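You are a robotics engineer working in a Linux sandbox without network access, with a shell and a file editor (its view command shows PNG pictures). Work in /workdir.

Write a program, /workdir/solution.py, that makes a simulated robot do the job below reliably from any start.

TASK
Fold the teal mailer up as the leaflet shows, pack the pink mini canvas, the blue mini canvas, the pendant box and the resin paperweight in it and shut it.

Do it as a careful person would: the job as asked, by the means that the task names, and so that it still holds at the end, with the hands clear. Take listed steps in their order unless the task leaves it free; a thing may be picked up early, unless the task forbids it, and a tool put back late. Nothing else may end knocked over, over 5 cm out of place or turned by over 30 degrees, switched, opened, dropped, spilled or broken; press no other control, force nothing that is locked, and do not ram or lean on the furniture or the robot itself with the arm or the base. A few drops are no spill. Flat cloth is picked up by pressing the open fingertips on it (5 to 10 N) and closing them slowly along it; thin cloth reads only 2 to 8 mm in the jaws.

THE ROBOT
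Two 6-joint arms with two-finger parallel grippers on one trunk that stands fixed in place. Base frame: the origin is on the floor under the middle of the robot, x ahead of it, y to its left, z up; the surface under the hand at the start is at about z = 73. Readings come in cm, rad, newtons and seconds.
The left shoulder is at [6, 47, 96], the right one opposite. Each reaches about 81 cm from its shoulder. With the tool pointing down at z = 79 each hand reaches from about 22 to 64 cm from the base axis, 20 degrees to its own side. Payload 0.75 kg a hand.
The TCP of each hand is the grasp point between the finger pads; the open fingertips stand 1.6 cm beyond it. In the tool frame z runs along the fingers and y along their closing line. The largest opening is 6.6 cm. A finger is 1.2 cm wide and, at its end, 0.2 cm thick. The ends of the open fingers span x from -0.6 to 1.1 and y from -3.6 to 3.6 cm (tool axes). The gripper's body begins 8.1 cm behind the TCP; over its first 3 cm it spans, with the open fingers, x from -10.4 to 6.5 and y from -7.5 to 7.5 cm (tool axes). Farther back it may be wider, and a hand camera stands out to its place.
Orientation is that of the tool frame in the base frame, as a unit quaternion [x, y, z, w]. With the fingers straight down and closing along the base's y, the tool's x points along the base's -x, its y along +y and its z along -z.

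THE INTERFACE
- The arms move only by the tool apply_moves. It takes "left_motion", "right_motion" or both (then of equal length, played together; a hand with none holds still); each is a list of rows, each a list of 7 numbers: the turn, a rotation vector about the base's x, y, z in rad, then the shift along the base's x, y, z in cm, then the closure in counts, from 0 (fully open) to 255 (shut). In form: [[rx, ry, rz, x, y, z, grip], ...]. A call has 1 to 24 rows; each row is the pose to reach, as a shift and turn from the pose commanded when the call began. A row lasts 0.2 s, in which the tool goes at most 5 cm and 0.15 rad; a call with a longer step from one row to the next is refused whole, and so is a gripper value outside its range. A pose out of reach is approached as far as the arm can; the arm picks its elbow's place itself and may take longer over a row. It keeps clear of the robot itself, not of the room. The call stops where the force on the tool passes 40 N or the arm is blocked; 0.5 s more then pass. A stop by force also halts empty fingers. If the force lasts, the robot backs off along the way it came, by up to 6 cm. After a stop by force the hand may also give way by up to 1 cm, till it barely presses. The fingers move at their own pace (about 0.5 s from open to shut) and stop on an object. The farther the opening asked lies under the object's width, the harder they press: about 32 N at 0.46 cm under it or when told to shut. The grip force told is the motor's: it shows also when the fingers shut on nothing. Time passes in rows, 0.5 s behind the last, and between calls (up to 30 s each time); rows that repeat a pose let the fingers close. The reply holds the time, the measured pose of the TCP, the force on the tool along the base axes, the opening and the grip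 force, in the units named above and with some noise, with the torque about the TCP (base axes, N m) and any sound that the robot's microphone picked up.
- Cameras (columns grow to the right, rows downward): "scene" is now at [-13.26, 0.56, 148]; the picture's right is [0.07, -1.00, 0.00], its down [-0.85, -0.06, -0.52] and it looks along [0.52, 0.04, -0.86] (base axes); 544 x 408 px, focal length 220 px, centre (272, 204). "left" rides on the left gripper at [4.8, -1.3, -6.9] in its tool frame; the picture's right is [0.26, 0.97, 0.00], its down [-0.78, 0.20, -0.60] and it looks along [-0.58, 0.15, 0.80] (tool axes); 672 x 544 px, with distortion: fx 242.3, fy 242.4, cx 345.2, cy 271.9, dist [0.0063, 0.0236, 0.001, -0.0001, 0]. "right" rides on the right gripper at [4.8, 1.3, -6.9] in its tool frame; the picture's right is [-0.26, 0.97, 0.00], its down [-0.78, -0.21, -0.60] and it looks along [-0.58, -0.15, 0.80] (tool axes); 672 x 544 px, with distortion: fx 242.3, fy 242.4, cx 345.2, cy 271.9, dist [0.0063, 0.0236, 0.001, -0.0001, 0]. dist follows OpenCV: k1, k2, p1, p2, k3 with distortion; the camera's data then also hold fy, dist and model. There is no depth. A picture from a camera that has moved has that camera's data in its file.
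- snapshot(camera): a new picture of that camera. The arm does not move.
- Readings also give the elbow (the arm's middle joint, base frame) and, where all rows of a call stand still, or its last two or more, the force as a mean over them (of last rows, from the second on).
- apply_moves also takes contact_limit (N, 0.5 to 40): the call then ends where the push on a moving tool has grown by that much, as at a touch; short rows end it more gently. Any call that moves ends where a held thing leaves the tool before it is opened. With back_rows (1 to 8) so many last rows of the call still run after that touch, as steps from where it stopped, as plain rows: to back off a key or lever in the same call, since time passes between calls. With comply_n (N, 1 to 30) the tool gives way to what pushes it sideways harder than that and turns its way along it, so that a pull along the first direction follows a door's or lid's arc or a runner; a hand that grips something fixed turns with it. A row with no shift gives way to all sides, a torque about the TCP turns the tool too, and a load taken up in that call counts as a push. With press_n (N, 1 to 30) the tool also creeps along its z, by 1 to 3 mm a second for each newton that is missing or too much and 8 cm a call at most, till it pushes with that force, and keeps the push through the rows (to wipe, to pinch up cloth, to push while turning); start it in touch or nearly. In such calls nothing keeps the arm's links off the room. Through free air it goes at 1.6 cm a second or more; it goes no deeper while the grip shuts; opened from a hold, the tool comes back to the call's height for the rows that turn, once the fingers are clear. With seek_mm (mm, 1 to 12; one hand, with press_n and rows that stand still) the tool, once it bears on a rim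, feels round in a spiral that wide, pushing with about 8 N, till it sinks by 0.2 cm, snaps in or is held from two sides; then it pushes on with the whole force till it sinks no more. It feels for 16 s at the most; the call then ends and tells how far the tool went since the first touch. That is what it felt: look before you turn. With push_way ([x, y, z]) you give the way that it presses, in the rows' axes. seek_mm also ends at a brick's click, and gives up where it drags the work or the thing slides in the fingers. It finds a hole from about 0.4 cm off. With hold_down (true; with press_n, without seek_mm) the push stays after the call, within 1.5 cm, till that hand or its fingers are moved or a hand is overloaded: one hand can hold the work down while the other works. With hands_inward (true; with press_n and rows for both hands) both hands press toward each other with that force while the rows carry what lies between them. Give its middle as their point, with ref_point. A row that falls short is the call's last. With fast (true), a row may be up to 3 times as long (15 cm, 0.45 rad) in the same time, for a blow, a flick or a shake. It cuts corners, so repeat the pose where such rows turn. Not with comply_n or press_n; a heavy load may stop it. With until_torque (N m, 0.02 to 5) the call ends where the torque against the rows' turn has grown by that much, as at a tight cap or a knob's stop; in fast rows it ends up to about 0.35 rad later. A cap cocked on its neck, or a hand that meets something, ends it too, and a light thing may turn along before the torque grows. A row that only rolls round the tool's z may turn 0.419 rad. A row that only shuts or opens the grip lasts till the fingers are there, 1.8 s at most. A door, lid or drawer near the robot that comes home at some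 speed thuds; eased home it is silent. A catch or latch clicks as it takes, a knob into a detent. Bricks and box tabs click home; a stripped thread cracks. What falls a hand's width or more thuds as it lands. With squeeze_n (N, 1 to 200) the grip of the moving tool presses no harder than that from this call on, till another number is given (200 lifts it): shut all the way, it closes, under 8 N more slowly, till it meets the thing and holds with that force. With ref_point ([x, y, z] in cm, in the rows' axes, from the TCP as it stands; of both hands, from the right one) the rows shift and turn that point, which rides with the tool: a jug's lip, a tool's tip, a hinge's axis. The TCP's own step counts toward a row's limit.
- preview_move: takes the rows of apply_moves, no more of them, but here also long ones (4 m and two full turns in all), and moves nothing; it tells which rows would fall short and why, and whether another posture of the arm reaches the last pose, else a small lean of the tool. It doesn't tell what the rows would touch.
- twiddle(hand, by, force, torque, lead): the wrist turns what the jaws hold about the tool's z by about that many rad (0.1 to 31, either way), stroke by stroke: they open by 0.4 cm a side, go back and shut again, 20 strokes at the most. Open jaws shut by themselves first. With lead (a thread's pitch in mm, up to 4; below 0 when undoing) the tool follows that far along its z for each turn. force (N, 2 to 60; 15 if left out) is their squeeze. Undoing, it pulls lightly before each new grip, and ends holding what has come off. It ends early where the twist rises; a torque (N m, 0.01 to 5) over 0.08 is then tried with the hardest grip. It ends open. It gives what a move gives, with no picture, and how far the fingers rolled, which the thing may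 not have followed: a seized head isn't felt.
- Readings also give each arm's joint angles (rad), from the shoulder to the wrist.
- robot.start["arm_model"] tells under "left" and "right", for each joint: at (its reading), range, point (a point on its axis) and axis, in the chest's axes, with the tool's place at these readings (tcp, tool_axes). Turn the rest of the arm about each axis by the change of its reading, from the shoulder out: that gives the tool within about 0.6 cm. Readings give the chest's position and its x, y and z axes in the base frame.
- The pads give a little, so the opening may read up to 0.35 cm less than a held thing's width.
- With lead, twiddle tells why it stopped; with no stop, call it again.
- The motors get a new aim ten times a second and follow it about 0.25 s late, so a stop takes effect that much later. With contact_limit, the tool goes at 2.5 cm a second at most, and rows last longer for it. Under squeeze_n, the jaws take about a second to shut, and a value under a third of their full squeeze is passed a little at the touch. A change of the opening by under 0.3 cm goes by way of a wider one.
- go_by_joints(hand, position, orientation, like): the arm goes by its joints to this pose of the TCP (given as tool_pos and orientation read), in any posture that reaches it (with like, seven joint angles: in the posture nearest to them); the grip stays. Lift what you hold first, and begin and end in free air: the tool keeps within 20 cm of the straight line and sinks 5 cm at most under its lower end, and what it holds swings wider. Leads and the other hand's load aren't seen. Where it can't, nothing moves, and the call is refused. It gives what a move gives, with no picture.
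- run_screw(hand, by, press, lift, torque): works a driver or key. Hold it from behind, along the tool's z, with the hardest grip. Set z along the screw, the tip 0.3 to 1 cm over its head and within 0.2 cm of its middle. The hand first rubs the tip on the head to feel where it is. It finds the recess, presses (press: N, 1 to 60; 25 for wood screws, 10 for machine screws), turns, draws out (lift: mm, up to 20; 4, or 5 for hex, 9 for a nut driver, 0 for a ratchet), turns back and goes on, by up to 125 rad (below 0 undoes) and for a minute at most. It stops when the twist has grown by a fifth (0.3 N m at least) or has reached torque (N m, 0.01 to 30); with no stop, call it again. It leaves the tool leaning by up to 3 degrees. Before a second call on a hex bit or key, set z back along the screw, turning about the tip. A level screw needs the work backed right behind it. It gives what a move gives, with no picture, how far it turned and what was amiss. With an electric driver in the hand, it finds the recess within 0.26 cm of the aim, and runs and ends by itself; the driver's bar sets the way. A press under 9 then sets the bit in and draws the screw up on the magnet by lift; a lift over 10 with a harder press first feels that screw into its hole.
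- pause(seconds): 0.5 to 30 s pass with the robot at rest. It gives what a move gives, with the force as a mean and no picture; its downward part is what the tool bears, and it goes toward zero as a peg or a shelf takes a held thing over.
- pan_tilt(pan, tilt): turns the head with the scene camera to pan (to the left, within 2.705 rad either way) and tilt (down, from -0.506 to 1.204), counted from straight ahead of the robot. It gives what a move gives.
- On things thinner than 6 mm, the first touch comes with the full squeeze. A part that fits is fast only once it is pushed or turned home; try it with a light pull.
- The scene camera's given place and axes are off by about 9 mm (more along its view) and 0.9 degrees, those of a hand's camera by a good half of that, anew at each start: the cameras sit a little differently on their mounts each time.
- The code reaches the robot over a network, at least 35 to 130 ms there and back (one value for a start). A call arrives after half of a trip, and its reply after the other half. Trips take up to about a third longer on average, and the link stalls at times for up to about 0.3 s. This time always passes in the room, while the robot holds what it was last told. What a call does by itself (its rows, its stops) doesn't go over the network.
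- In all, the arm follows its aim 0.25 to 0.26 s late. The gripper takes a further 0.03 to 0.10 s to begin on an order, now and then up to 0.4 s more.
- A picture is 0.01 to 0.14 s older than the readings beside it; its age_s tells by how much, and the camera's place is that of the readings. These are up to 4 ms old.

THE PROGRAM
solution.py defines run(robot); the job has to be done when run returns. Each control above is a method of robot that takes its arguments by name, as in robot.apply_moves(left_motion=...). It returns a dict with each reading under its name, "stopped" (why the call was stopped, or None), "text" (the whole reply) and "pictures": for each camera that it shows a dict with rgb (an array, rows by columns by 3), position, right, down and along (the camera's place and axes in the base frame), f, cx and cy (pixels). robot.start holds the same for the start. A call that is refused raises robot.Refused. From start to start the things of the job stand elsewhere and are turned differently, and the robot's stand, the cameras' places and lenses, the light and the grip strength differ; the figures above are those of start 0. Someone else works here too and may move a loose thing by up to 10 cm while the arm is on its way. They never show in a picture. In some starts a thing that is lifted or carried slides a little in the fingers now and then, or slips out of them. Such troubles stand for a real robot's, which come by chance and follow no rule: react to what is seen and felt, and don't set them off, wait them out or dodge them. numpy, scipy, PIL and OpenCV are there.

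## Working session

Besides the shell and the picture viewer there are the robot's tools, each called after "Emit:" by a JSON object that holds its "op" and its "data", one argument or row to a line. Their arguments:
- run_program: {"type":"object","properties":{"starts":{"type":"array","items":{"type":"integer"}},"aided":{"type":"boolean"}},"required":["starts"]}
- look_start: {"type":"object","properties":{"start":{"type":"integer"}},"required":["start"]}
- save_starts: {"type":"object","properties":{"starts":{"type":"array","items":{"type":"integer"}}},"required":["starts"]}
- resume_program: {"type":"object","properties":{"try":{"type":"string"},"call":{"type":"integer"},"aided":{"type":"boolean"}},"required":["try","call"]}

Start 0 reads:
t: 0.0
left_tool_pos: [28.67, 4.43, 105.76]
left_orientation: [0.0, 1.0, 0.005, -0.003]
left_ft_force: [-0.6, 0.9, -0.9]
left_torque: [0.02, 0.01, -0.01]
left_grip_width: 6.6
left_grip_force: 0.2
left_joint angles: [1.08, 0.476, 0.0, 0.899, 0.002, 1.78, 1.079]
left_elbow: [15.01, 30.19, 119.9]
right_tool_pos: [33.99, -24.35, 102.2]
right_orientation: [-0.001, 1.0, -0.003, -0.003]
right_ft_force: [-0.6, -0.8, -0.6]
right_torque: [0.0, 0.01, 0.03]
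right_grip_width: 6.6
right_grip_force: 0.0
right_joint angles: [0.681, 0.014, 0.0, 1.681, -0.002, 1.454, 0.679]
right_elbow: [10.99, -42.99, 125.87]
chest position: [-0.02, -0.0, 96.0]
chest axes: [[1.0, 0.0, 0.0], [0.0, 1.0, 0.0], [0.0, 0.0, 1.0]]
head pan, tilt: [0.075, 1.026]
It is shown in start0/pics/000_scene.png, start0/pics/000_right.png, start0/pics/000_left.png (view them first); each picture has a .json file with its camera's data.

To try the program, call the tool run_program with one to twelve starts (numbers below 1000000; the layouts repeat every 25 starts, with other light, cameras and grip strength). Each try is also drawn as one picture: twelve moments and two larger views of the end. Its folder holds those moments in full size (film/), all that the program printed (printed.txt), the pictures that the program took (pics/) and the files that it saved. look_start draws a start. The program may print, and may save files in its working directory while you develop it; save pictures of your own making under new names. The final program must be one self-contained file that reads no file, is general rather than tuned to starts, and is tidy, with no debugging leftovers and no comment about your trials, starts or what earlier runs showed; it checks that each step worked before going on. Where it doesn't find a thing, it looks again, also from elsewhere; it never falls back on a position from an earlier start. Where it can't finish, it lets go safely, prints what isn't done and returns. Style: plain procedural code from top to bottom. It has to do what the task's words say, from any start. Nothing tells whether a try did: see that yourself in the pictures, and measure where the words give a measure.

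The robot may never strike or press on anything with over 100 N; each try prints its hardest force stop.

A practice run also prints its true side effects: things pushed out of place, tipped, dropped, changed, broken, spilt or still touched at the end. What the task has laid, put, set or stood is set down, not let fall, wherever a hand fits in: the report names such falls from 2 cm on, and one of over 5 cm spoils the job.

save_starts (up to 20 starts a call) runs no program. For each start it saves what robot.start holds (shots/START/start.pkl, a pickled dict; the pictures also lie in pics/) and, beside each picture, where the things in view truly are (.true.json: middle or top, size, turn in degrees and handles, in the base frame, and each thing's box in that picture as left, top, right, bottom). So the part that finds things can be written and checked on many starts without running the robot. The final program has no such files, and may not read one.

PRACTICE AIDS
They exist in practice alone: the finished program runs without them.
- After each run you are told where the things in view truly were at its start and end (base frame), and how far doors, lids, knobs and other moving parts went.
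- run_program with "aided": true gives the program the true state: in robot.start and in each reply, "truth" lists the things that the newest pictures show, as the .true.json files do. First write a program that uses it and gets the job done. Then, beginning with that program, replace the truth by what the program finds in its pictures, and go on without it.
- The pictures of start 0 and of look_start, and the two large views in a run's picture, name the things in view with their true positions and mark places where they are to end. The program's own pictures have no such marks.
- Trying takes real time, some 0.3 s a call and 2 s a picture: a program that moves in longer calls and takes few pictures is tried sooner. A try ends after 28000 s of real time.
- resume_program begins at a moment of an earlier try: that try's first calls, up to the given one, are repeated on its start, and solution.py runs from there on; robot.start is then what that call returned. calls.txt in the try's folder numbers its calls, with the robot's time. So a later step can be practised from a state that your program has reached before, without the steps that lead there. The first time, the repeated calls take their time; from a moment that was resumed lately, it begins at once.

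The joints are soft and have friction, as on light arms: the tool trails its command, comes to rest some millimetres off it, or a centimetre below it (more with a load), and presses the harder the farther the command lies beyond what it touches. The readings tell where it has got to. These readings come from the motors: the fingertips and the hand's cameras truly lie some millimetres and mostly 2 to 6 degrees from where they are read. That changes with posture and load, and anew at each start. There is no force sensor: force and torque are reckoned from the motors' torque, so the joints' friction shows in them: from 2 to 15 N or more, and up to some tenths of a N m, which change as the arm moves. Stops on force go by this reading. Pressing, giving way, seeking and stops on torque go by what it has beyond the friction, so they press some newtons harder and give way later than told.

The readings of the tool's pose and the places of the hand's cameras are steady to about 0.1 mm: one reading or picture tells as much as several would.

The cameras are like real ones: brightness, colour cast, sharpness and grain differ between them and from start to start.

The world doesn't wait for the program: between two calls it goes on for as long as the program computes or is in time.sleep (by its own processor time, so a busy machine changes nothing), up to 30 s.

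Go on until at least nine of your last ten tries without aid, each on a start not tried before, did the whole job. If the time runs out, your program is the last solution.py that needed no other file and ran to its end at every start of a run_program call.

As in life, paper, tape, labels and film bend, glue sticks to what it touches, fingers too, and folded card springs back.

```bash
cd /workdir; ls -laR . | head -100; cat start0/pics/*.json; nproc; free -g; python3 -c "import numpy, scipy, cv2, PIL; print(numpy.__version__, scipy.__version__, cv2.__version__, PIL.__version__)"
```

```text
.:
total 16
drwxr-xr-x  4 agent agent 4096 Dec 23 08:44 .
drwxr-xr-x 22 root  root  4096 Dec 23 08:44 ..
drwxr-xr-x  2 agent agent 4096 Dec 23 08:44 pics
drwxr-xr-x  3 agent agent 4096 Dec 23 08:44 start0

./pics:
total 8
drwxr-xr-x 2 agent agent 4096 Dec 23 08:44 .
drwxr-xr-x 4 agent agent 4096 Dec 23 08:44 ..

./start0:
total 12
drwxr-xr-x 3 agent agent 4096 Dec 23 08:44 .
drwxr-xr-x 4 agent agent 4096 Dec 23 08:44 ..
drwxr-xr-x 2 agent agent 4096 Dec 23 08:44 pics

./start0/pics:
total 1284
drwxr-xr-x 2 agent agent   4096 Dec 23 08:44 .
drwxr-xr-x 3 agent agent   4096 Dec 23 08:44 ..
-rw-r--r-- 1 agent agent    271 Jan  1  1970 000_left.json
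-rw-r--r-- 1 agent agent 475915 Jan  1  1970 000_left.png
-rw-r--r-- 1 agent agent    274 Jan  1  1970 000_right.json
-rw-r--r-- 1 agent agent 505851 Jan  1  1970 000_right.png
-rw-r--r-- 1 agent agent    192 Jan  1  1970 000_scene.json
-rw-r--r-- 1 agent agent 304168 Jan  1  1970 000_scene.png
{"position": [24.0, 3.02, 112.64], "right": [-0.2548, 0.9669, 0.0137], "down": [0.7808, 0.1974, 0.5927], "along": [0.5704, 0.1617, -0.8053], "f": 242.3, "cx": 345.2, "cy": 271.9, "fy": 242.4, "dist": [0.0063, 0.0236, 0.001, -0.0001, 0], "model": "radial", "age_s": 0.029}{"position": [29.26, -23.07, 109.22], "right": [0.2547, 0.967, -0.0061], "down": [0.7792, -0.2016, 0.5934], "along": [0.5727, -0.156, -0.8048], "f": 242.3, "cx": 345.2, "cy": 271.9, "fy": 242.4, "dist": [0.0063, 0.0236, 0.001, -0.0001, 0], "model": "radial", "age_s": 0.034}{"position": [-13.26, 0.56, 148.0], "right": [0.0748, -0.9972, 0.0], "down": [-0.853, -0.064, -0.518], "along": [0.5166, 0.0387, -0.8554], "f": 219.9, "cx": 272.0, "cy": 204.0, "age_s": 0.045}2
               total        used        free      shared  buff/cache   available
Mem:               3           0           3           0           0           3
Swap:              0           0           0
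2.3.5 1.16.1 4.12.0 12.3.0
```

View /workdir/start0/pics/000_scene.png

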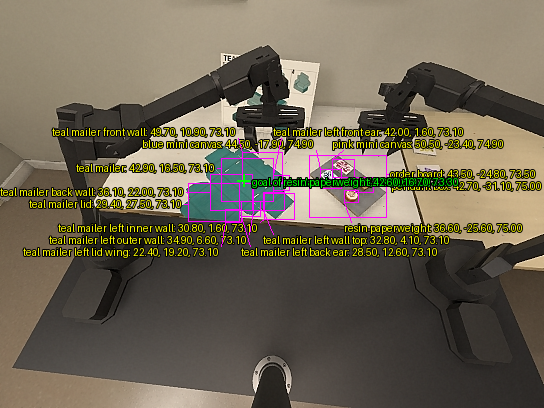

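View /workdir/start0/pics/000_right.png

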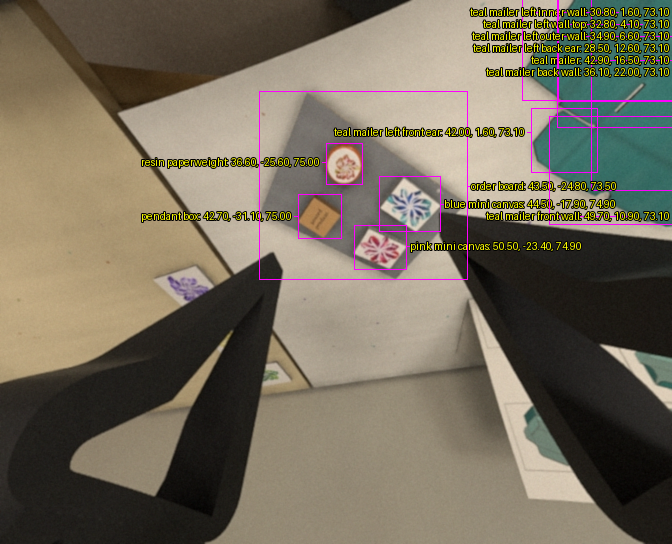

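View /workdir/start0/pics/000_left.png

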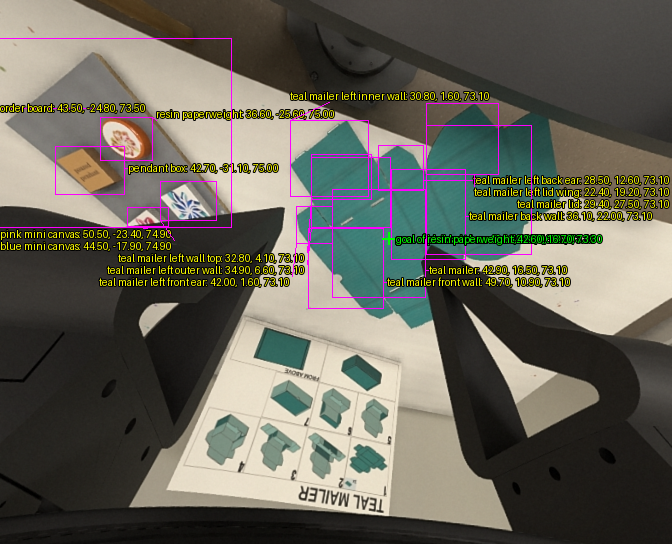

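Emit:
{"op": "save_starts", "data": {
  "starts": [0,1,2,3,4,5,6,7,8,9,10,11,12,13,14,15,16,17,18,19]
}}

```text
shots/0: start.pkl, pics/000_scene.true.json, pics/000_right.true.json, pics/000_left.true.json
shots/1: start.pkl, pics/000_scene.true.json, pics/000_right.true.json, pics/000_left.true.json
shots/2: start.pkl, pics/000_scene.true.json, pics/000_right.true.json, pics/000_left.true.json
shots/3: start.pkl, pics/000_scene.true.json, pics/000_right.true.json, pics/000_left.true.json
shots/4: start.pkl, pics/000_scene.true.json, pics/000_right.true.json, pics/000_left.true.json
shots/5: start.pkl, pics/000_scene.true.json, pics/000_right.true.json, pics/000_left.true.json
shots/6: start.pkl, pics/000_scene.true.json, pics/000_right.true.json, pics/000_left.true.json
shots/7: start.pkl, pics/000_scene.true.json, pics/000_right.true.json, pics/000_left.true.json
shots/8: start.pkl, pics/000_scene.true.json, pics/000_right.true.json, pics/000_left.true.json
shots/9: start.pkl, pics/000_scene.true.json, pics/000_right.true.json, pics/000_left.true.json
shots/10: start.pkl, pics/000_scene.true.json, pics/000_right.true.json, pics/000_left.true.json
shots/11: start.pkl, pics/000_scene.true.json, pics/000_right.true.json, pics/000_left.true.json
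shots/12: start.pkl, pics/000_scene.true.json, pics/000_right.true.json, pics/000_left.true.json
shots/13: start.pkl, pics/000_scene.true.json, pics/000_right.true.json, pics/000_left.true.json
shots/14: start.pkl, pics/000_scene.true.json, pics/000_right.true.json, pics/000_left.true.json
shots/15: start.pkl, pics/000_scene.true.json, pics/000_right.true.json, pics/000_left.true.json
shots/16: start.pkl, pics/000_scene.true.json, pics/000_right.true.json, pics/000_left.true.json
shots/17: start.pkl, pics/000_scene.true.json, pics/000_right.true.json, pics/000_left.true.json
shots/18: start.pkl, pics/000_scene.true.json, pics/000_right.true.json, pics/000_left.true.json
shots/19: start.pkl, pics/000_scene.true.json, pics/000_right.true.json, pics/000_left.true.json
```

```bash
cd /workdir; ls -R shots/0; for c in scene left right; do python3 -c "
import json
d=json.load(open('shots/0/pics/000_$c.true.json'))
print(type(d))
for e in (d if isinstance(d,list) else d.items()): print(e)
"; done; python3 -c "
import pickle
d=pickle.load(open('shots/0/start.pkl','rb'))
for k,v in d.items():
    if k=='pictures':
        for c,p in v.items(): print(c,{kk:(vv.shape if kk=='rgb' else vv) for kk,vv in p.items()})
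    else: print(k,':',v)
"
```

```text
shots/0:
pics
start.pkl

shots/0/pics:
000_left.json
000_left.png
000_left.true.json
000_right.json
000_right.png
000_right.true.json
000_scene.json
000_scene.png
000_scene.true.json
<class 'dict'>
('time_s', 0.0)
('things', [{'name': 'teal mailer', 'centre': [42.9, 16.5, 73.1], 'size': [19.6, 11.8, 0.3], 'yaw': 51.0, 'tilt': 0, 'foot_top_z': [73.0, 73.3], 'box': [221, 158, 273, 201]}, {'name': 'pink mini canvas', 'centre': [50.5, -23.4, 74.9], 'size': [5.0, 7.0, 1.6], 'yaw': 138.0, 'tilt': 0, 'foot_top_z': [74.1, 75.7], 'box': [332, 159, 354, 177]}, {'name': 'teal mailer inside', 'top': [42.6, 16.7, 73.3], 'size': [15.2, 9.1], 'yaw': 51.0}, {'name': 'blue mini canvas', 'centre': [44.5, -17.9, 74.9], 'size': [5.0, 7.0, 1.6], 'yaw': 131.0, 'tilt': 0, 'foot_top_z': [74.1, 75.7], 'box': [320, 169, 341, 188]}, {'name': 'pendant box', 'centre': [42.7, -31.1, 75.0], 'size': [4.6, 4.6, 1.8], 'yaw': 128.0, 'tilt': 0, 'foot_top_z': [74.1, 75.9], 'box': [355, 177, 373, 192]}, {'name': 'resin paperweight', 'centre': [36.6, -25.6, 75.0], 'size': [4.8, 4.8, 1.8], 'yaw': 134.0, 'tilt': 0, 'foot_top_z': [74.1, 75.9], 'box': [344, 190, 358, 202]}, {'name': 'order board', 'centre': [43.5, -24.8, 73.5], 'size': [17.0, 26.0, 1.1], 'yaw': 134.0, 'tilt': 0, 'foot_top_z': [73.0, 74.1], 'box': [309, 155, 386, 217]}, {'name': 'teal mailer left inner wall', 'centre': [30.8, 1.6, 73.1], 'handles': [[29.5, 0.0, 73.1]], 'moves': 'turns', 'axis': [-0.78, 0.63, 0.0], 'pivot': [32.6, 3.8, 73.1], 'now': 0.0, 'shut_open': [90.0, 0.0], 'box': [264, 193, 294, 219]}, {'name': 'teal mailer left wall top', 'centre': [32.8, 4.1, 73.1], 'moves': 'turns', 'axis': [-0.78, 0.63, 0.0], 'pivot': [33.0, 4.3, 73.1], 'now': 0.0, 'shut_open': [90.0, 0.0], 'box': [263, 192, 284, 210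]}, {'name': 'teal mailer left outer wall', 'centre': [34.9, 6.6, 73.1], 'moves': 'turns', 'axis': [-0.78, 0.63, 0.0], 'pivot': [36.7, 8.8, 73.1], 'now': -0.0, 'shut_open': [90.0, 0.0], 'box': [253, 183, 284, 210]}, {'name': 'teal mailer left back ear', 'centre': [28.5, 12.6, 73.1], 'handles': [[27.5, 10.7, 73.1]], 'moves': 'turns', 'axis': [-0.78, 0.63, 0.0], 'pivot': [30.0, 14.7, 73.1], 'now': 0.0, 'shut_open': [90.0, 0.0], 'box': [241, 201, 260, 216]}, {'name': 'teal mailer left front ear', 'centre': [42.0, 1.6, 73.1], 'handles': [[40.4, 0.2, 73.1]], 'moves': 'turns', 'axis': [-0.78, 0.63, 0.0], 'pivot': [43.8, 3.5, 73.1], 'now': -0.0, 'shut_open': [90.0, 0.0], 'box': [273, 175, 289, 190]}, {'name': 'teal mailer left lid wing', 'centre': [22.4, 19.2, 73.1], 'handles': [[20.2, 18.4, 73.1]], 'moves': 'turns', 'axis': [-0.78, 0.63, 0.0], 'pivot': [24.0, 20.6, 73.1], 'now': 0.0, 'shut_open': [90.0, 0.0], 'box': [225, 209, 241, 222]}, {'name': 'teal mailer back wall', 'centre': [36.1, 22.0, 73.1], 'moves': 'turns', 'axis': [0.63, 0.78, 0.0], 'pivot': [38.3, 20.2, 73.1], 'now': -0.0, 'shut_open': [90.0, 0.0], 'box': [210, 174, 252, 210]}, {'name': 'teal mailer front wall', 'centre': [49.7, 10.9, 73.1], 'moves': 'turns', 'axis': [-0.63, -0.78, 0.0], 'pivot': [47.5, 12.7, 73.1], 'now': 0.0, 'shut_open': [90.0, 0.0], 'box': [242, 152, 282, 183]}, {'name': 'teal mailer lid', 'centre': [29.4, 27.5, 73.1], 'moves': 'turns', 'axis': [0.63, 0.78, 0.0], 'pivot': [33.8, 23.9, 73.1], 'now': -0.0, 'shut_open': [90.0, 0.0], 'box': [188, 183, 239, 221]}])
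<class 'dict'>
('time_s', 0.0)
('things', [{'name': 'teal mailer', 'centre': [42.9, 16.5, 73.1], 'size': [19.6, 11.8, 0.3], 'yaw': 51.0, 'tilt': 0, 'foot_top_z': [73.0, 73.3], 'box': [332, 189, 425, 297]}, {'name': 'pink mini canvas', 'centre': [50.5, -23.4, 74.9], 'size': [5.0, 7.0, 1.6], 'yaw': 138.0, 'tilt': 0, 'foot_top_z': [74.1, 75.7], 'box': [127, 207, 168, 226]}, {'name': 'teal mailer inside', 'top': [42.6, 16.7, 73.3], 'size': [15.2, 9.1], 'yaw': 51.0}, {'name': 'blue mini canvas', 'centre': [44.5, -17.9, 74.9], 'size': [5.0, 7.0, 1.6], 'yaw': 131.0, 'tilt': 0, 'foot_top_z': [74.1, 75.7], 'box': [160, 181, 216, 220]}, {'name': 'pendant box', 'centre': [42.7, -31.1, 75.0], 'size': [4.6, 4.6, 1.8], 'yaw': 128.0, 'tilt': 0, 'foot_top_z': [74.1, 75.9], 'box': [55, 146, 124, 194]}, {'name': 'resin paperweight', 'centre': [36.6, -25.6, 75.0], 'size': [4.8, 4.8, 1.8], 'yaw': 134.0, 'tilt': 0, 'foot_top_z': [74.1, 75.9], 'box': [100, 117, 152, 160]}, {'name': 'order board', 'centre': [43.5, -24.8, 73.5], 'size': [17.0, 26.0, 1.1], 'yaw': 134.0, 'tilt': 0, 'foot_top_z': [73.0, 74.1], 'box': [-8, 38, 231, 227]}, {'name': 'teal mailer left inner wall', 'centre': [30.8, 1.6, 73.1], 'handles': [[29.5, 0.0, 73.1]], 'moves': 'turns', 'axis': [-0.78, 0.63, 0.0], 'pivot': [32.6, 3.8, 73.1], 'now': 0.0, 'shut_open': [90.0, 0.0], 'box': [290, 120, 368, 196]}, {'name': 'teal mailer left wall top', 'centre': [32.8, 4.1, 73.1], 'moves': 'turns', 'axis': [-0.78, 0.63, 0.0], 'pivot': [33.0, 4.3, 73.1], 'now': 0.0, 'shut_open': [90.0, 0.0], 'box': [311, 154, 371, 199]}, {'name': 'teal mailer left outer wall', 'centre': [34.9, 6.6, 73.1], 'moves': 'turns', 'axis': [-0.78, 0.63, 0.0], 'pivot': [36.7, 8.8, 73.1], 'now': -0.0, 'shut_open': [90.0, 0.0], 'box': [311, 157, 390, 227]}, {'name':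 'teal mailer left back ear', 'centre': [28.5, 12.6, 73.1], 'handles': [[27.5, 10.7, 73.1]], 'moves': 'turns', 'axis': [-0.78, 0.63, 0.0], 'pivot': [30.0, 14.7, 73.1], 'now': 0.0, 'shut_open': [90.0, 0.0], 'box': [378, 145, 423, 190]}, {'name': 'teal mailer left front ear', 'centre': [42.0, 1.6, 73.1], 'handles': [[40.4, 0.2, 73.1]], 'moves': 'turns', 'axis': [-0.78, 0.63, 0.0], 'pivot': [43.8, 3.5, 73.1], 'now': -0.0, 'shut_open': [90.0, 0.0], 'box': [296, 206, 332, 243]}, {'name': 'teal mailer left lid wing', 'centre': [22.4, 19.2, 73.1], 'handles': [[20.2, 18.4, 73.1]], 'moves': 'turns', 'axis': [-0.78, 0.63, 0.0], 'pivot': [24.0, 20.6, 73.1], 'now': 0.0, 'shut_open': [90.0, 0.0], 'box': [426, 103, 498, 174]}, {'name': 'teal mailer back wall', 'centre': [36.1, 22.0, 73.1], 'moves': 'turns', 'axis': [0.63, 0.78, 0.0], 'pivot': [38.3, 20.2, 73.1], 'now': -0.0, 'shut_open': [90.0, 0.0], 'box': [391, 169, 465, 259]}, {'name': 'teal mailer front wall', 'centre': [49.7, 10.9, 73.1], 'moves': 'turns', 'axis': [-0.63, -0.78, 0.0], 'pivot': [47.5, 12.7, 73.1], 'now': 0.0, 'shut_open': [90.0, 0.0], 'box': [308, 228, 383, 308]}, {'name': 'teal mailer lid', 'centre': [29.4, 27.5, 73.1], 'moves': 'turns', 'axis': [0.63, 0.78, 0.0], 'pivot': [33.8, 23.9, 73.1], 'now': -0.0, 'shut_open': [90.0, 0.0], 'box': [426, 125, 531, 254]}])
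<class 'dict'>
('time_s', 0.0)
('things', [{'name': 'teal mailer', 'centre': [42.9, 16.5, 73.1], 'size': [19.6, 11.8, 0.3], 'yaw': 51.0, 'tilt': 0, 'foot_top_z': [73.0, 73.3], 'box': [591, -68, 804, 190]}, {'name': 'pink mini canvas', 'centre': [50.5, -23.4, 74.9], 'size': [5.0, 7.0, 1.6], 'yaw': 138.0, 'tilt': 0, 'foot_top_z': [74.1, 75.7], 'box': [354, 225, 406, 269]}, {'name': 'teal mailer inside', 'top': [42.6, 16.7, 73.3], 'size': [15.2, 9.1], 'yaw': 51.0}, {'name': 'blue mini canvas', 'centre': [44.5, -17.9, 74.9], 'size': [5.0, 7.0, 1.6], 'yaw': 131.0, 'tilt': 0, 'foot_top_z': [74.1, 75.7], 'box': [379, 176, 440, 231]}, {'name': 'pendant box', 'centre': [42.7, -31.1, 75.0], 'size': [4.6, 4.6, 1.8], 'yaw': 128.0, 'tilt': 0, 'foot_top_z': [74.1, 75.9], 'box': [298, 194, 341, 238]}, {'name': 'resin paperweight', 'centre': [36.6, -25.6, 75.0], 'size': [4.8, 4.8, 1.8], 'yaw': 134.0, 'tilt': 0, 'foot_top_z': [74.1, 75.9], 'box': [326, 143, 362, 184]}, {'name': 'order board', 'centre': [43.5, -24.8, 73.5], 'size': [17.0, 26.0, 1.1], 'yaw': 134.0, 'tilt': 0, 'foot_top_z': [73.0, 74.1], 'box': [259, 91, 467, 279]}, {'name': 'teal mailer left inner wall', 'centre': [30.8, 1.6, 73.1], 'handles': [[29.5, 0.0, 73.1]], 'moves': 'turns', 'axis': [-0.78, 0.63, 0.0], 'pivot': [32.6, 3.8, 73.1], 'now': 0.0, 'shut_open': [90.0, 0.0], 'box': [522, -81, 714, 100]}, {'name': 'teal mailer left wall top', 'centre': [32.8, 4.1, 73.1], 'moves': 'turns', 'axis': [-0.78, 0.63, 0.0], 'pivot': [33.0, 4.3, 73.1], 'now': 0.0, 'shut_open': [90.0, 0.0], 'box': [558, -85, 727, 101]}, {'name': 'teal mailer left outer wall', 'centre': [34.9, 6.6, 73.1], 'moves': 'turns', 'axis': [-0.78, 0.63, 0.0], 'pivot': [36.7, 8.8, 73.1], 'now': -0.0, 'shut_open': [90.0, 0.0], 'box': [557, -107, 806, 127]}, {'name':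 'teal mailer left back ear', 'centre': [28.5, 12.6, 73.1], 'handles': [[27.5, 10.7, 73.1]], 'moves': 'turns', 'axis': [-0.78, 0.63, 0.0], 'pivot': [30.0, 14.7, 73.1], 'now': 0.0, 'shut_open': [90.0, 0.0], 'box': [757, -111, 819, -58]}, {'name': 'teal mailer left front ear', 'centre': [42.0, 1.6, 73.1], 'handles': [[40.4, 0.2, 73.1]], 'moves': 'turns', 'axis': [-0.78, 0.63, 0.0], 'pivot': [43.8, 3.5, 73.1], 'now': -0.0, 'shut_open': [90.0, 0.0], 'box': [531, 108, 597, 172]}, {'name': 'teal mailer left lid wing', 'centre': [22.4, 19.2, 73.1], 'handles': [[20.2, 18.4, 73.1]], 'moves': 'turns', 'axis': [-0.78, 0.63, 0.0], 'pivot': [24.0, 20.6, 73.1], 'now': 0.0, 'shut_open': [90.0, 0.0]}, {'name': 'teal mailer back wall', 'centre': [36.1, 22.0, 73.1], 'moves': 'turns', 'axis': [0.63, 0.78, 0.0], 'pivot': [38.3, 20.2, 73.1], 'now': -0.0, 'shut_open': [90.0, 0.0], 'box': [793, -72, 806, -54]}, {'name': 'teal mailer front wall', 'centre': [49.7, 10.9, 73.1], 'moves': 'turns', 'axis': [-0.63, -0.78, 0.0], 'pivot': [47.5, 12.7, 73.1], 'now': 0.0, 'shut_open': [90.0, 0.0], 'box': [549, 116, 713, 224]}, {'name': 'teal mailer lid', 'centre': [29.4, 27.5, 73.1], 'moves': 'turns', 'axis': [0.63, 0.78, 0.0], 'pivot': [33.8, 23.9, 73.1], 'now': -0.0, 'shut_open': [90.0, 0.0]}])
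stopped : None
text : t: 0.0
left_tool_pos: [28.67, 4.43, 105.76]
left_orientation: [0.0, 1.0, 0.005, -0.003]
left_ft_force: [-0.6, 0.9, -0.9]
left_torque: [0.02, 0.01, -0.01]
left_grip_width: 6.6
left_grip_force: 0.2
left_joint angles: [1.08, 0.476, 0.0, 0.899, 0.002, 1.78, 1.079]
left_elbow: [15.01, 30.19, 119.9]
right_tool_pos: [33.99, -24.35, 102.2]
right_orientation: [-0.001, 1.0, -0.003, -0.003]
right_ft_force: [-0.6, -0.8, -0.6]
right_torque: [0.0, 0.01, 0.03]
right_grip_width: 6.6
right_grip_force: 0.0
right_joint angles: [0.681, 0.014, 0.0, 1.681, -0.002, 1.454, 0.679]
right_elbow: [10.99, -42.99, 125.87]
chest position: [-0.02, -0.0, 96.0]
chest axes: [[1.0, 0.0, 0.0], [0.0, 1.0, 0.0], [0.0, 0.0, 1.0]]
head pan, tilt: [0.075, 1.026]
t : 0.0
left_tool_pos : [28.67, 4.43, 105.76]
left_orientation : [0.0, 1.0, 0.005, -0.003]
left_ft_force : [-0.6, 0.9, -0.9]
left_torque : [0.02, 0.01, -0.01]
left_grip_width : 6.6
left_grip_force : 0.2
left_joint angles : [1.08, 0.476, 0.0, 0.899, 0.002, 1.78, 1.079]
left_elbow : [15.01, 30.19, 119.9]
right_tool_pos : [33.99, -24.35, 102.2]
right_orientation : [-0.001, 1.0, -0.003, -0.003]
right_ft_force : [-0.6, -0.8, -0.6]
right_torque : [0.0, 0.01, 0.03]
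right_grip_width : 6.6
right_grip_force : 0.0
right_joint angles : [0.681, 0.014, 0.0, 1.681, -0.002, 1.454, 0.679]
right_elbow : [10.99, -42.99, 125.87]
chest position : [-0.02, -0.0, 96.0]
chest axes : [[1.0, 0.0, 0.0], [0.0, 1.0, 0.0], [0.0, 0.0, 1.0]]
head pan, tilt : [0.075, 1.026]
scene {'position': array([-13.26,   0.56, 148.  ]), 'right': array([ 0.0748, -0.9972,  0.    ]), 'down': array([-0.853, -0.064, -0.518]), 'along': array([ 0.5166,  0.0387, -0.8554]), 'f': 219.9, 'cx': 272.0, 'cy': 204.0, 'age_s': 0.045, 'rgb': (408, 544, 3)}
right {'position': array([ 29.26, -23.07, 109.22]), 'right': array([ 0.2547,  0.967 , -0.0061]), 'down': array([ 0.7792, -0.2016,  0.5934]), 'along': array([ 0.5727, -0.156 , -0.8048]), 'f': 242.3, 'cx': 345.2, 'cy': 271.9, 'fy': 242.4, 'dist': array([ 0.0063,  0.0236,  0.001 , -0.0001,  0.    ]), 'model': 'radial', 'age_s': 0.034, 'rgb': (544, 672, 3)}
left {'position': array([ 24.  ,   3.02, 112.64]), 'right': array([-0.2548,  0.9669,  0.0137]), 'down': array([0.7808, 0.1974, 0.5927]), 'along': array([ 0.5704,  0.1617, -0.8053]), 'f': 242.3, 'cx': 345.2, 'cy': 271.9, 'fy': 242.4, 'dist': array([ 0.0063,  0.0236,  0.001 , -0.0001,  0.    ]), 'model': 'radial', 'age_s': 0.029, 'rgb': (544, 672, 3)}
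arm_model : {'left': {'at': [1.08071, 0.47735, 0.0, 0.89832, 0.00175, 1.77954, 1.07949], 'range': [[-3.05433, 3.05433], [-1.81514, 1.22173], [0.0, 0.0], [0.03491, 3.10669], [-3.05433, 3.05433], [-1.8326, 2.19911], [-3.05433, 3.05433]], 'point': [[6.0, 47.0, -4.8], [6.0, 47.0, 0.0], [6.0, 47.0, 0.0], [14.98, 30.17, 23.91], [24.21, 12.86, 27.79], [28.83, 4.21, 29.73], [28.75, 4.32, 19.26]], 'axis': [[0.0, 0.0, -1.0], [0.8823, 0.4707, 0.0], [0.0, 0.0, 0.0], [0.8823, 0.4707, 0.0], [-0.4617, 0.8656, -0.194], [0.8825, 0.4704, -0.0017], [0.0079, -0.0112, 0.9999]], 'slides': [False, False, False, False, False, False, False], 'tcp': [28.68, 4.43, 9.76], 'tool_axes': [[-1.0, 0.0008, 0.0071], [0.0009, 0.9999, 0.0112], [-0.0071, 0.0112, -0.9999]]}, 'right': {'at': [0.68103, 0.01484, 0.0, 1.68058, -0.00105, 1.45386, 0.67858], 'range': [[-3.05433, 3.05433], [-1.81514, 1.22173], [0.0, 0.0], [0.03491, 3.10669], [-3.05433, 3.05433], [-1.8326, 2.19911], [-3.05433, 3.05433]], 'point': [[6.0, -47.0, -4.81], [6.0, -47.0, 0.0], [6.0, -47.0, 0.0], [10.97, -42.97, 29.91], [26.39, -30.48, 27.42], [34.1, -24.23, 26.18], [34.04, -24.29, 15.71]], 'axis': [[0.0, 0.0, 1.0], [-0.6296, 0.7769, 0.0], [0.0, 0.0, 0.0], [-0.6296, 0.7769, 0.0], [0.7709, 0.6247, -0.1242], [-0.6297, 0.7768, -0.001], [-0.0053, -0.0056, -1.0]], 'slides': [False, False, False, False, False, False, False], 'tcp': [34.0, -24.34, 6.21], 'tool_axes': [[-1.0, -0.0018, 0.0045], [-0.0018, 1.0, -0.0056], [-0.0045, -0.0056, -1.0]]}}
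```

Emit:
{"op": "save_starts", "data": {
  "starts": [20,21,22,23,24]
}}

```text
shots/20: start.pkl, pics/000_scene.true.json, pics/000_right.true.json, pics/000_left.true.json
shots/21: start.pkl, pics/000_scene.true.json, pics/000_right.true.json, pics/000_left.true.json
shots/22: start.pkl, pics/000_scene.true.json, pics/000_right.true.json, pics/000_left.true.json
shots/23: start.pkl, pics/000_scene.true.json, pics/000_right.true.json, pics/000_left.true.json
shots/24: start.pkl, pics/000_scene.true.json, pics/000_right.true.json, pics/000_left.true.json
```

```bash
cd /workdir; mkdir -p dev; cat > dev/summ.py <<'E'
import json,pickle,numpy as np
for s in range(25):
    th={}
    for c in ['scene','left','right']:
        for e in json.load(open(f'shots/{s}/pics/000_{c}.true.json'))['things']: th[e['name']]=e
    d=pickle.load(open(f'shots/{s}/start.pkl','rb'))
    m=th['teal mailer']
    print(s,'mailer',m['centre'],m['size'],m['yaw'],'in',th['teal mailer inside']['size'],'| L',d['left_tool_pos'],'R',d['right_tool_pos'],d['head pan, tilt'],d['chest position'])
    for n in ['order board','pink mini canvas','blue mini canvas','pendant box','resin paperweight']:
        e=th.get(n); print('     ',n,e and (e['centre'],e['size'],e['yaw']))
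    print('     ',[n for n in th if not n.startswith('teal') and n not in ['order board','pink mini canvas','blue mini canvas','pendant box','resin paperweight']], len([n for n in th if n.startswith('teal')]))
E
python3 dev/summ.py
python3 -c "
from PIL import Image
W=Image.new('RGB',(400*5,240*5))
for s in range(25):
    im=Image.open(f'shots/{s}/pics/000_scene.png').crop((110,50,430,242)).resize((400,240),Image.LANCZOS)
    W.paste(im,(s%5*400,s//5*240))
W.save('dev/all.png')"
```

```text
0 mailer [42.9, 16.5, 73.1] [19.6, 11.8, 0.3] 51.0 in [15.2, 9.1] | L [28.67, 4.43, 105.76] R [33.99, -24.35, 102.2] [0.075, 1.026] [-0.02, -0.0, 96.0]
      order board ([43.5, -24.8, 73.5], [17.0, 26.0, 1.1], 134.0)
      pink mini canvas ([50.5, -23.4, 74.9], [5.0, 7.0, 1.6], 138.0)
      blue mini canvas ([44.5, -17.9, 74.9], [5.0, 7.0, 1.6], 131.0)
      pendant box ([42.7, -31.1, 75.0], [4.6, 4.6, 1.8], 128.0)
      resin paperweight ([36.6, -25.6, 75.0], [4.8, 4.8, 1.8], 134.0)
      [] 11
1 mailer [39.3, 13.7, 73.1] [19.6, 11.8, 0.3] -19.0 in [15.2, 9.1] | L [33.9, 10.24, 97.49] R [39.9, -26.31, 98.01] [0.216, 0.988] [0.0, 0.0, 96.0]
      order board ([52.7, -20.3, 73.5], [17.0, 26.0, 1.1], 75.0)
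      pink mini canvas ([57.5, -25.7, 74.9], [5.0, 7.0, 1.6], 79.0)
      blue mini canvas ([59.2, -17.7, 74.9], [5.0, 7.0, 1.6], 72.0)
      pendant box ([46.9, -22.9, 75.0], [4.6, 4.6, 1.8], 69.0)
      resin paperweight ([48.5, -14.8, 75.0], [4.8, 4.8, 1.8], 75.0)
      [] 11
2 mailer [39.8, 1.2, 73.1] [19.6, 11.8, 0.3] 47.0 in [15.2, 9.1] | L [35.39, -0.83, 97.6] R [39.61, -31.28, 101.09] [-0.365, 1.026] [-0.01, 0.0, 96.0]
      order board ([41.8, -26.5, 73.5], [17.0, 26.0, 1.1], -48.0)
      pink mini canvas ([34.6, -27.5, 74.9], [5.0, 7.0, 1.6], -44.0)
      blue mini canvas ([40.5, -33.3, 74.9], [5.0, 7.0, 1.6], -51.0)
      pendant box ([42.8, -20.2, 75.0], [4.6, 4.6, 1.8], -54.0)
      resin paperweight ([48.7, -25.9, 75.0], [4.8, 4.8, 1.8], -48.0)
      [] 11
3 mailer [48.0, 30.6, 73.1] [19.6, 11.8, 0.3] -29.0 in [15.2, 9.1] | L [35.7, 21.75, 103.82] R [40.43, -10.36, 96.04] [0.094, 0.836] [0.0, 0.01, 96.0]
      order board ([52.6, -9.5, 73.5], [17.0, 26.0, 1.1], -37.0)
      pink mini canvas ([45.8, -11.8, 74.9], [5.0, 7.0, 1.6], -33.0)
      blue mini canvas ([52.6, -16.4, 74.9], [5.0, 7.0, 1.6], -40.0)
      pendant box ([52.4, -3.1, 75.0], [4.6, 4.6, 1.8], -43.0)
      resin paperweight ([59.2, -7.7, 75.0], [4.8, 4.8, 1.8], -37.0)
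      [] 11
4 mailer [34.7, 27.6, 73.1] [19.6, 11.8, 0.3] -129.0 in [15.2, 9.1] | L [26.99, 10.8, 106.54] R [28.06, -7.4, 106.19] [0.187, 1.035] [-0.0, 0.02, 96.01]
      order board ([33.3, -17.4, 73.5], [17.0, 26.0, 1.1], -165.0)
      pink mini canvas ([35.6, -10.5, 74.9], [5.0, 7.0, 1.6], -161.0)
      blue mini canvas ([27.8, -13.1, 74.9], [5.0, 7.0, 1.6], -168.0)
      pendant box ([38.5, -21.1, 75.0], [4.6, 4.6, 1.8], -171.0)
      resin paperweight ([30.7, -23.8, 75.0], [4.8, 4.8, 1.8], -165.0)
      [] 11
5 mailer [42.1, 25.4, 73.1] [19.6, 11.8, 0.3] -74.0 in [15.2, 9.1] | L [32.84, 13.17, 105.7] R [32.85, -13.24, 105.93] [0.223, 0.82] [0.02, -0.02, 96.0]
      order board ([50.2, -14.5, 73.5], [17.0, 26.0, 1.1], 93.0)
      pink mini canvas ([56.4, -18.2, 74.9], [5.0, 7.0, 1.6], 97.0)
      blue mini canvas ([55.4, -10.0, 74.9], [5.0, 7.0, 1.6], 90.0)
      pendant box ([45.4, -18.8, 75.0], [4.6, 4.6, 1.8], 87.0)
      resin paperweight ([44.5, -10.6, 75.0], [4.8, 4.8, 1.8], 93.0)
      [] 11
6 mailer [44.5, 20.7, 73.1] [19.6, 11.8, 0.3] -18.0 in [15.2, 9.1] | L [34.05, 9.8, 102.5] R [42.71, -24.64, 96.92] [-0.024, 0.798] [-0.02, -0.01, 95.99]
      order board ([40.8, -24.5, 73.5], [17.0, 26.0, 1.1], 122.0)
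      pink mini canvas ([48.0, -24.7, 74.9], [5.0, 7.0, 1.6], 126.0)
      blue mini canvas ([43.3, -18.1, 74.9], [5.0, 7.0, 1.6], 119.0)
      pendant box ([38.7, -30.6, 75.0], [4.6, 4.6, 1.8], 116.0)
      resin paperweight ([33.9, -23.9, 75.0], [4.8, 4.8, 1.8], 122.0)
      [] 11
7 mailer [31.9, 33.9, 73.1] [19.6, 11.8, 0.3] -112.0 in [15.2, 9.1] | L [33.33, 31.3, 98.61] R [38.98, -61.48, 92.5] [0.408, 0.901] [-0.01, 0.0, 96.01]
      order board None
      pink mini canvas ([43.3, 4.4, 74.9], [5.0, 7.0, 1.6], -90.0)
      blue mini canvas ([43.3, -3.8, 74.9], [5.0, 7.0, 1.6], -97.0)
      pendant box ([54.3, 3.6, 75.0], [4.6, 4.6, 1.8], -100.0)
      resin paperweight ([54.2, -4.6, 75.0], [4.8, 4.8, 1.8], -94.0)
      ['purple poured coaster'] 11
8 mailer [54.8, 25.1, 73.1] [19.6, 11.8, 0.3] 64.0 in [15.2, 9.1] | L [37.79, 17.89, 97.6] R [31.83, -15.52, 103.17] [0.243, 0.93] [0.0, -0.01, 96.0]
      order board None
      pink mini canvas ([56.1, -27.2, 74.9], [5.0, 7.0, 1.6], 101.0)
      blue mini canvas ([54.6, -19.1, 74.9], [5.0, 7.0, 1.6], 94.0)
      pendant box ([45.2, -28.5, 75.0], [4.6, 4.6, 1.8], 91.0)
      resin paperweight ([43.7, -20.4, 75.0], [4.8, 4.8, 1.8], 97.0)
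      [] 12
9 mailer [46.4, 37.0, 73.1] [19.6, 11.8, 0.3] 45.0 in [15.2, 9.1] | L [43.21, 32.05, 104.17] R [40.04, -11.93, 96.52] [0.209, 1.066] [-0.0, 0.0, 96.02]
      order board ([45.7, -10.7, 73.5], [17.0, 26.0, 1.1], -47.0)
      pink mini canvas ([38.6, -11.9, 74.9], [5.0, 7.0, 1.6], -43.0)
      blue mini canvas ([44.6, -17.5, 74.9], [5.0, 7.0, 1.6], -50.0)
      pendant box ([46.5, -4.3, 75.0], [4.6, 4.6, 1.8], -53.0)
      resin paperweight ([52.5, -10.0, 75.0], [4.8, 4.8, 1.8], -47.0)
      [] 11
10 mailer [32.7, 32.3, 73.1] [19.6, 11.8, 0.3] -107.0 in [15.2, 9.1] | L [38.8, 25.53, 103.44] R [28.13, -7.14, 105.95] [0.218, 0.77] [-0.01, -0.0, 96.01]
      order board None
      pink mini canvas ([39.3, -6.4, 74.9], [5.0, 7.0, 1.6], -64.0)
      blue mini canvas ([42.8, -13.8, 74.9], [5.0, 7.0, 1.6], -71.0)
      pendant box ([49.5, -2.3, 75.0], [4.6, 4.6, 1.8], -74.0)
      resin paperweight ([53.0, -9.7, 75.0], [4.8, 4.8, 1.8], -68.0)
      [] 12
11 mailer [41.8, 14.4, 73.1] [19.6, 11.8, 0.3] -1.0 in [15.2, 9.1] | L [35.15, 4.36, 100.17] R [42.14, -24.88, 100.04] [0.061, 0.934] [-0.03, -0.02, 96.01]
      order board ([41.0, -25.7, 73.5], [17.0, 26.0, 1.1], 165.0)
      pink mini canvas ([46.4, -20.9, 74.9], [5.0, 7.0, 1.6], 169.0)
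      blue mini canvas ([38.4, -19.3, 74.9], [5.0, 7.0, 1.6], 162.0)
      pendant box ([43.6, -31.5, 75.0], [4.6, 4.6, 1.8], 159.0)
      resin paperweight ([35.5, -29.9, 75.0], [4.8, 4.8, 1.8], 165.0)
      [] 11
12 mailer [50.0, 30.6, 73.1] [19.6, 11.8, 0.3] 2.0 in [15.2, 9.1] | L [40.09, 28.75, 97.0] R [28.27, -6.48, 105.3] [-0.045, 0.838] [-0.01, -0.01, 96.0]
      order board None
      pink mini canvas ([47.3, -5.0, 74.9], [5.0, 7.0, 1.6], -96.0)
      blue mini canvas ([46.3, -13.1, 74.9], [5.0, 7.0, 1.6], -103.0)
      pendant box ([58.1, -6.9, 75.0], [4.6, 4.6, 1.8], -106.0)
      resin paperweight ([57.2, -15.0, 75.0], [4.8, 4.8, 1.8], -100.0)
      [] 12
13 mailer [39.2, 25.2, 73.1] [19.6, 11.8, 0.3] -83.0 in [15.2, 9.1] | L [33.88, 10.41, 103.2] R [36.35, -20.74, 101.12] [0.072, 1.052] [-0.01, -0.0, 95.99]
      order board ([55.6, -23.3, 73.5], [17.0, 26.0, 1.1], 55.0)
      pink mini canvas ([58.2, -30.1, 74.9], [5.0, 7.0, 1.6], 59.0)
      blue mini canvas ([62.5, -23.1, 74.9], [5.0, 7.0, 1.6], 52.0)
      pendant box ([49.2, -23.7, 75.0], [4.6, 4.6, 1.8], 49.0)
      resin paperweight ([53.6, -16.7, 75.0], [4.8, 4.8, 1.8], 55.0)
      [] 11
14 mailer [38.6, 31.0, 73.1] [19.6, 11.8, 0.3] -27.0 in [15.2, 9.1] | L [34.49, 33.48, 100.91] R [34.95, -5.93, 99.41] [0.272, 0.815] [0.01, -0.01, 95.99]
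      order board ([33.8, -2.6, 73.5], [17.0, 26.0, 1.1], -19.0)
      pink mini canvas ([28.1, -7.0, 74.9], [5.0, 7.0, 1.6], -15.0)
      blue mini canvas ([36.0, -9.1, 74.9], [5.0, 7.0, 1.6], -22.0)
      pendant box ([31.6, 3.4, 75.0], [4.6, 4.6, 1.8], -25.0)
      resin paperweight ([39.5, 1.3, 75.0], [4.8, 4.8, 1.8], -19.0)
      [] 11
15 mailer [35.4, 25.6, 73.1] [19.6, 11.8, 0.3] -113.0 in [15.2, 9.1] | L [41.27, 24.41, 100.14] R [33.53, -11.26, 103.44] [0.094, 1.005] [0.0, 0.01, 96.02]
      order board ([39.5, -7.9, 73.5], [17.0, 26.0, 1.1], 34.0)
      pink mini canvas ([39.6, -15.1, 74.9], [5.0, 7.0, 1.6], 38.0)
      blue mini canvas ([46.0, -10.0, 74.9], [5.0, 7.0, 1.6], 31.0)
      pendant box ([33.3, -6.0, 75.0], [4.6, 4.6, 1.8], 28.0)
      resin paperweight ([39.8, -1.0, 75.0], [4.8, 4.8, 1.8], 34.0)
      [] 11
16 mailer [30.8, 34.1, 73.1] [19.6, 11.8, 0.3] -142.0 in [15.2, 9.1] | L [43.66, 32.79, 103.17] R [35.13, -4.5, 102.47] [0.246, 0.96] [-0.01, 0.0, 96.0]
      order board ([50.4, -2.0, 73.5], [17.0, 26.0, 1.1], -95.0)
      pink mini canvas ([44.8, 2.5, 74.9], [5.0, 7.0, 1.6], -91.0)
      blue mini canvas ([44.6, -5.7, 74.9], [5.0, 7.0, 1.6], -98.0)
      pendant box ([55.7, 1.6, 75.0], [4.6, 4.6, 1.8], -101.0)
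      resin paperweight ([55.6, -6.6, 75.0], [4.8, 4.8, 1.8], -95.0)
      [] 11
17 mailer [39.9, 16.3, 73.1] [19.6, 11.8, 0.3] -72.0 in [15.2, 9.1] | L [28.5, 5.51, 104.48] R [30.69, -17.58, 106.27] [-0.115, 0.881] [-0.01, 0.01, 96.0]
      order board ([50.4, -21.7, 73.5], [17.0, 26.0, 1.1], -166.0)
      pink mini canvas ([52.8, -14.9, 74.9], [5.0, 7.0, 1.6], -162.0)
      blue mini canvas ([45.0, -17.4, 74.9], [5.0, 7.0, 1.6], -169.0)
      pendant box ([55.5, -25.5, 75.0], [4.6, 4.6, 1.8], -172.0)
      resin paperweight ([47.7, -28.0, 75.0], [4.8, 4.8, 1.8], -166.0)
      [] 11
18 mailer [46.7, 24.7, 73.1] [19.6, 11.8, 0.3] 126.0 in [15.2, 9.1] | L [42.44, 22.16, 96.53] R [37.51, -18.51, 100.09] [-0.169, 1.063] [0.02, -0.0, 95.99]
      order board ([43.6, -17.7, 73.5], [17.0, 26.0, 1.1], 25.0)
      pink mini canvas ([42.5, -24.9, 74.9], [5.0, 7.0, 1.6], 29.0)
      blue mini canvas ([49.7, -20.9, 74.9], [5.0, 7.0, 1.6], 22.0)
      pendant box ([37.9, -14.9, 75.0], [4.6, 4.6, 1.8], 19.0)
      resin paperweight ([45.1, -11.0, 75.0], [4.8, 4.8, 1.8], 25.0)
      [] 11
19 mailer [38.8, 29.2, 73.1] [19.6, 11.8, 0.3] -122.0 in [15.2, 9.1] | L [46.67, 35.2, 100.63] R [27.88, -8.03, 104.35] [0.038, 0.794] [-0.01, -0.01, 96.01]
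      order board None
      pink mini canvas ([39.0, -10.0, 74.9], [5.0, 7.0, 1.6], -58.0)
      blue mini canvas ([43.3, -17.0, 74.9], [5.0, 7.0, 1.6], -65.0)
      pendant box ([48.7, -4.8, 75.0], [4.6, 4.6, 1.8], -68.0)
      resin paperweight ([53.0, -11.8, 75.0], [4.8, 4.8, 1.8], -62.0)
      [] 12
20 mailer [26.7, 26.3, 73.1] [19.6, 11.8, 0.3] -113.0 in [15.2, 9.1] | L [36.47, 20.4, 100.79] R [27.34, -9.63, 106.64] [0.405, 0.935] [0.0, -0.02, 96.01]
      order board None
      pink mini canvas ([50.8, -12.8, 74.9], [5.0, 7.0, 1.6], 160.0)
      blue mini canvas ([43.1, -9.9, 74.9], [5.0, 7.0, 1.6], 153.0)
      pendant box ([46.3, -22.8, 75.0], [4.6, 4.6, 1.8], 150.0)
      resin paperweight ([38.6, -20.0, 75.0], [4.8, 4.8, 1.8], 156.0)
      [] 12
21 mailer [37.3, 27.9, 73.1] [19.6, 11.8, 0.3] -140.0 in [15.2, 9.1] | L [32.62, 13.89, 104.69] R [38.16, -17.21, 97.9] [0.087, 1.012] [-0.01, -0.01, 95.99]
      order board ([36.8, -16.2, 73.5], [17.0, 26.0, 1.1], -101.0)
      pink mini canvas ([31.6, -11.1, 74.9], [5.0, 7.0, 1.6], -97.0)
      blue mini canvas ([30.6, -19.2, 74.9], [5.0, 7.0, 1.6], -104.0)
      pendant box ([42.4, -13.2, 75.0], [4.6, 4.6, 1.8], -107.0)
      resin paperweight ([41.4, -21.3, 75.0], [4.8, 4.8, 1.8], -101.0)
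      [] 11
22 mailer [34.6, 42.4, 73.1] [19.6, 11.8, 0.3] -135.0 in [15.2, 9.1] | L [43.45, 40.49, 105.21] R [28.93, -2.2, 104.69] [0.307, 0.962] [0.0, -0.0, 96.01]
      order board None
      pink mini canvas ([51.6, -6.5, 74.9], [5.0, 7.0, 1.6], -175.0)
      blue mini canvas ([43.4, -7.2, 74.9], [5.0, 7.0, 1.6], 178.0)
      pendant box ([51.8, -17.5, 75.0], [4.6, 4.6, 1.8], 175.0)
      resin paperweight ([43.6, -18.2, 75.0], [4.8, 4.8, 1.8], -179.0)
      [] 12
23 mailer [41.3, 35.7, 73.1] [19.6, 11.8, 0.3] -69.0 in [15.2, 9.1] | L [45.89, 31.73, 99.46] R [45.27, -71.83, 93.12] [0.194, 0.899] [0.01, 0.01, 96.0]
      order board None
      pink mini canvas ([44.0, -10.1, 74.9], [5.0, 7.0, 1.6], -62.0)
      blue mini canvas ([47.9, -17.4, 74.9], [5.0, 7.0, 1.6], -69.0)
      pendant box ([54.0, -5.6, 75.0], [4.6, 4.6, 1.8], -72.0)
      resin paperweight ([57.9, -12.8, 75.0], [4.8, 4.8, 1.8], -66.0)
      [] 12
24 mailer [38.6, 20.1, 73.1] [19.6, 11.8, 0.3] -56.0 in [15.2, 9.1] | L [33.15, 12.49, 102.09] R [40.27, -22.11, 99.06] [-0.084, 0.981] [0.02, -0.02, 95.99]
      order board ([46.8, -22.3, 73.5], [17.0, 26.0, 1.1], -42.0)
      pink mini canvas ([39.9, -24.2, 74.9], [5.0, 7.0, 1.6], -38.0)
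      blue mini canvas ([46.3, -29.2, 74.9], [5.0, 7.0, 1.6], -45.0)
      pendant box ([47.2, -16.0, 75.0], [4.6, 4.6, 1.8], -48.0)
      resin paperweight ([53.6, -21.0, 75.0], [4.8, 4.8, 1.8], -42.0)
      [] 11
```

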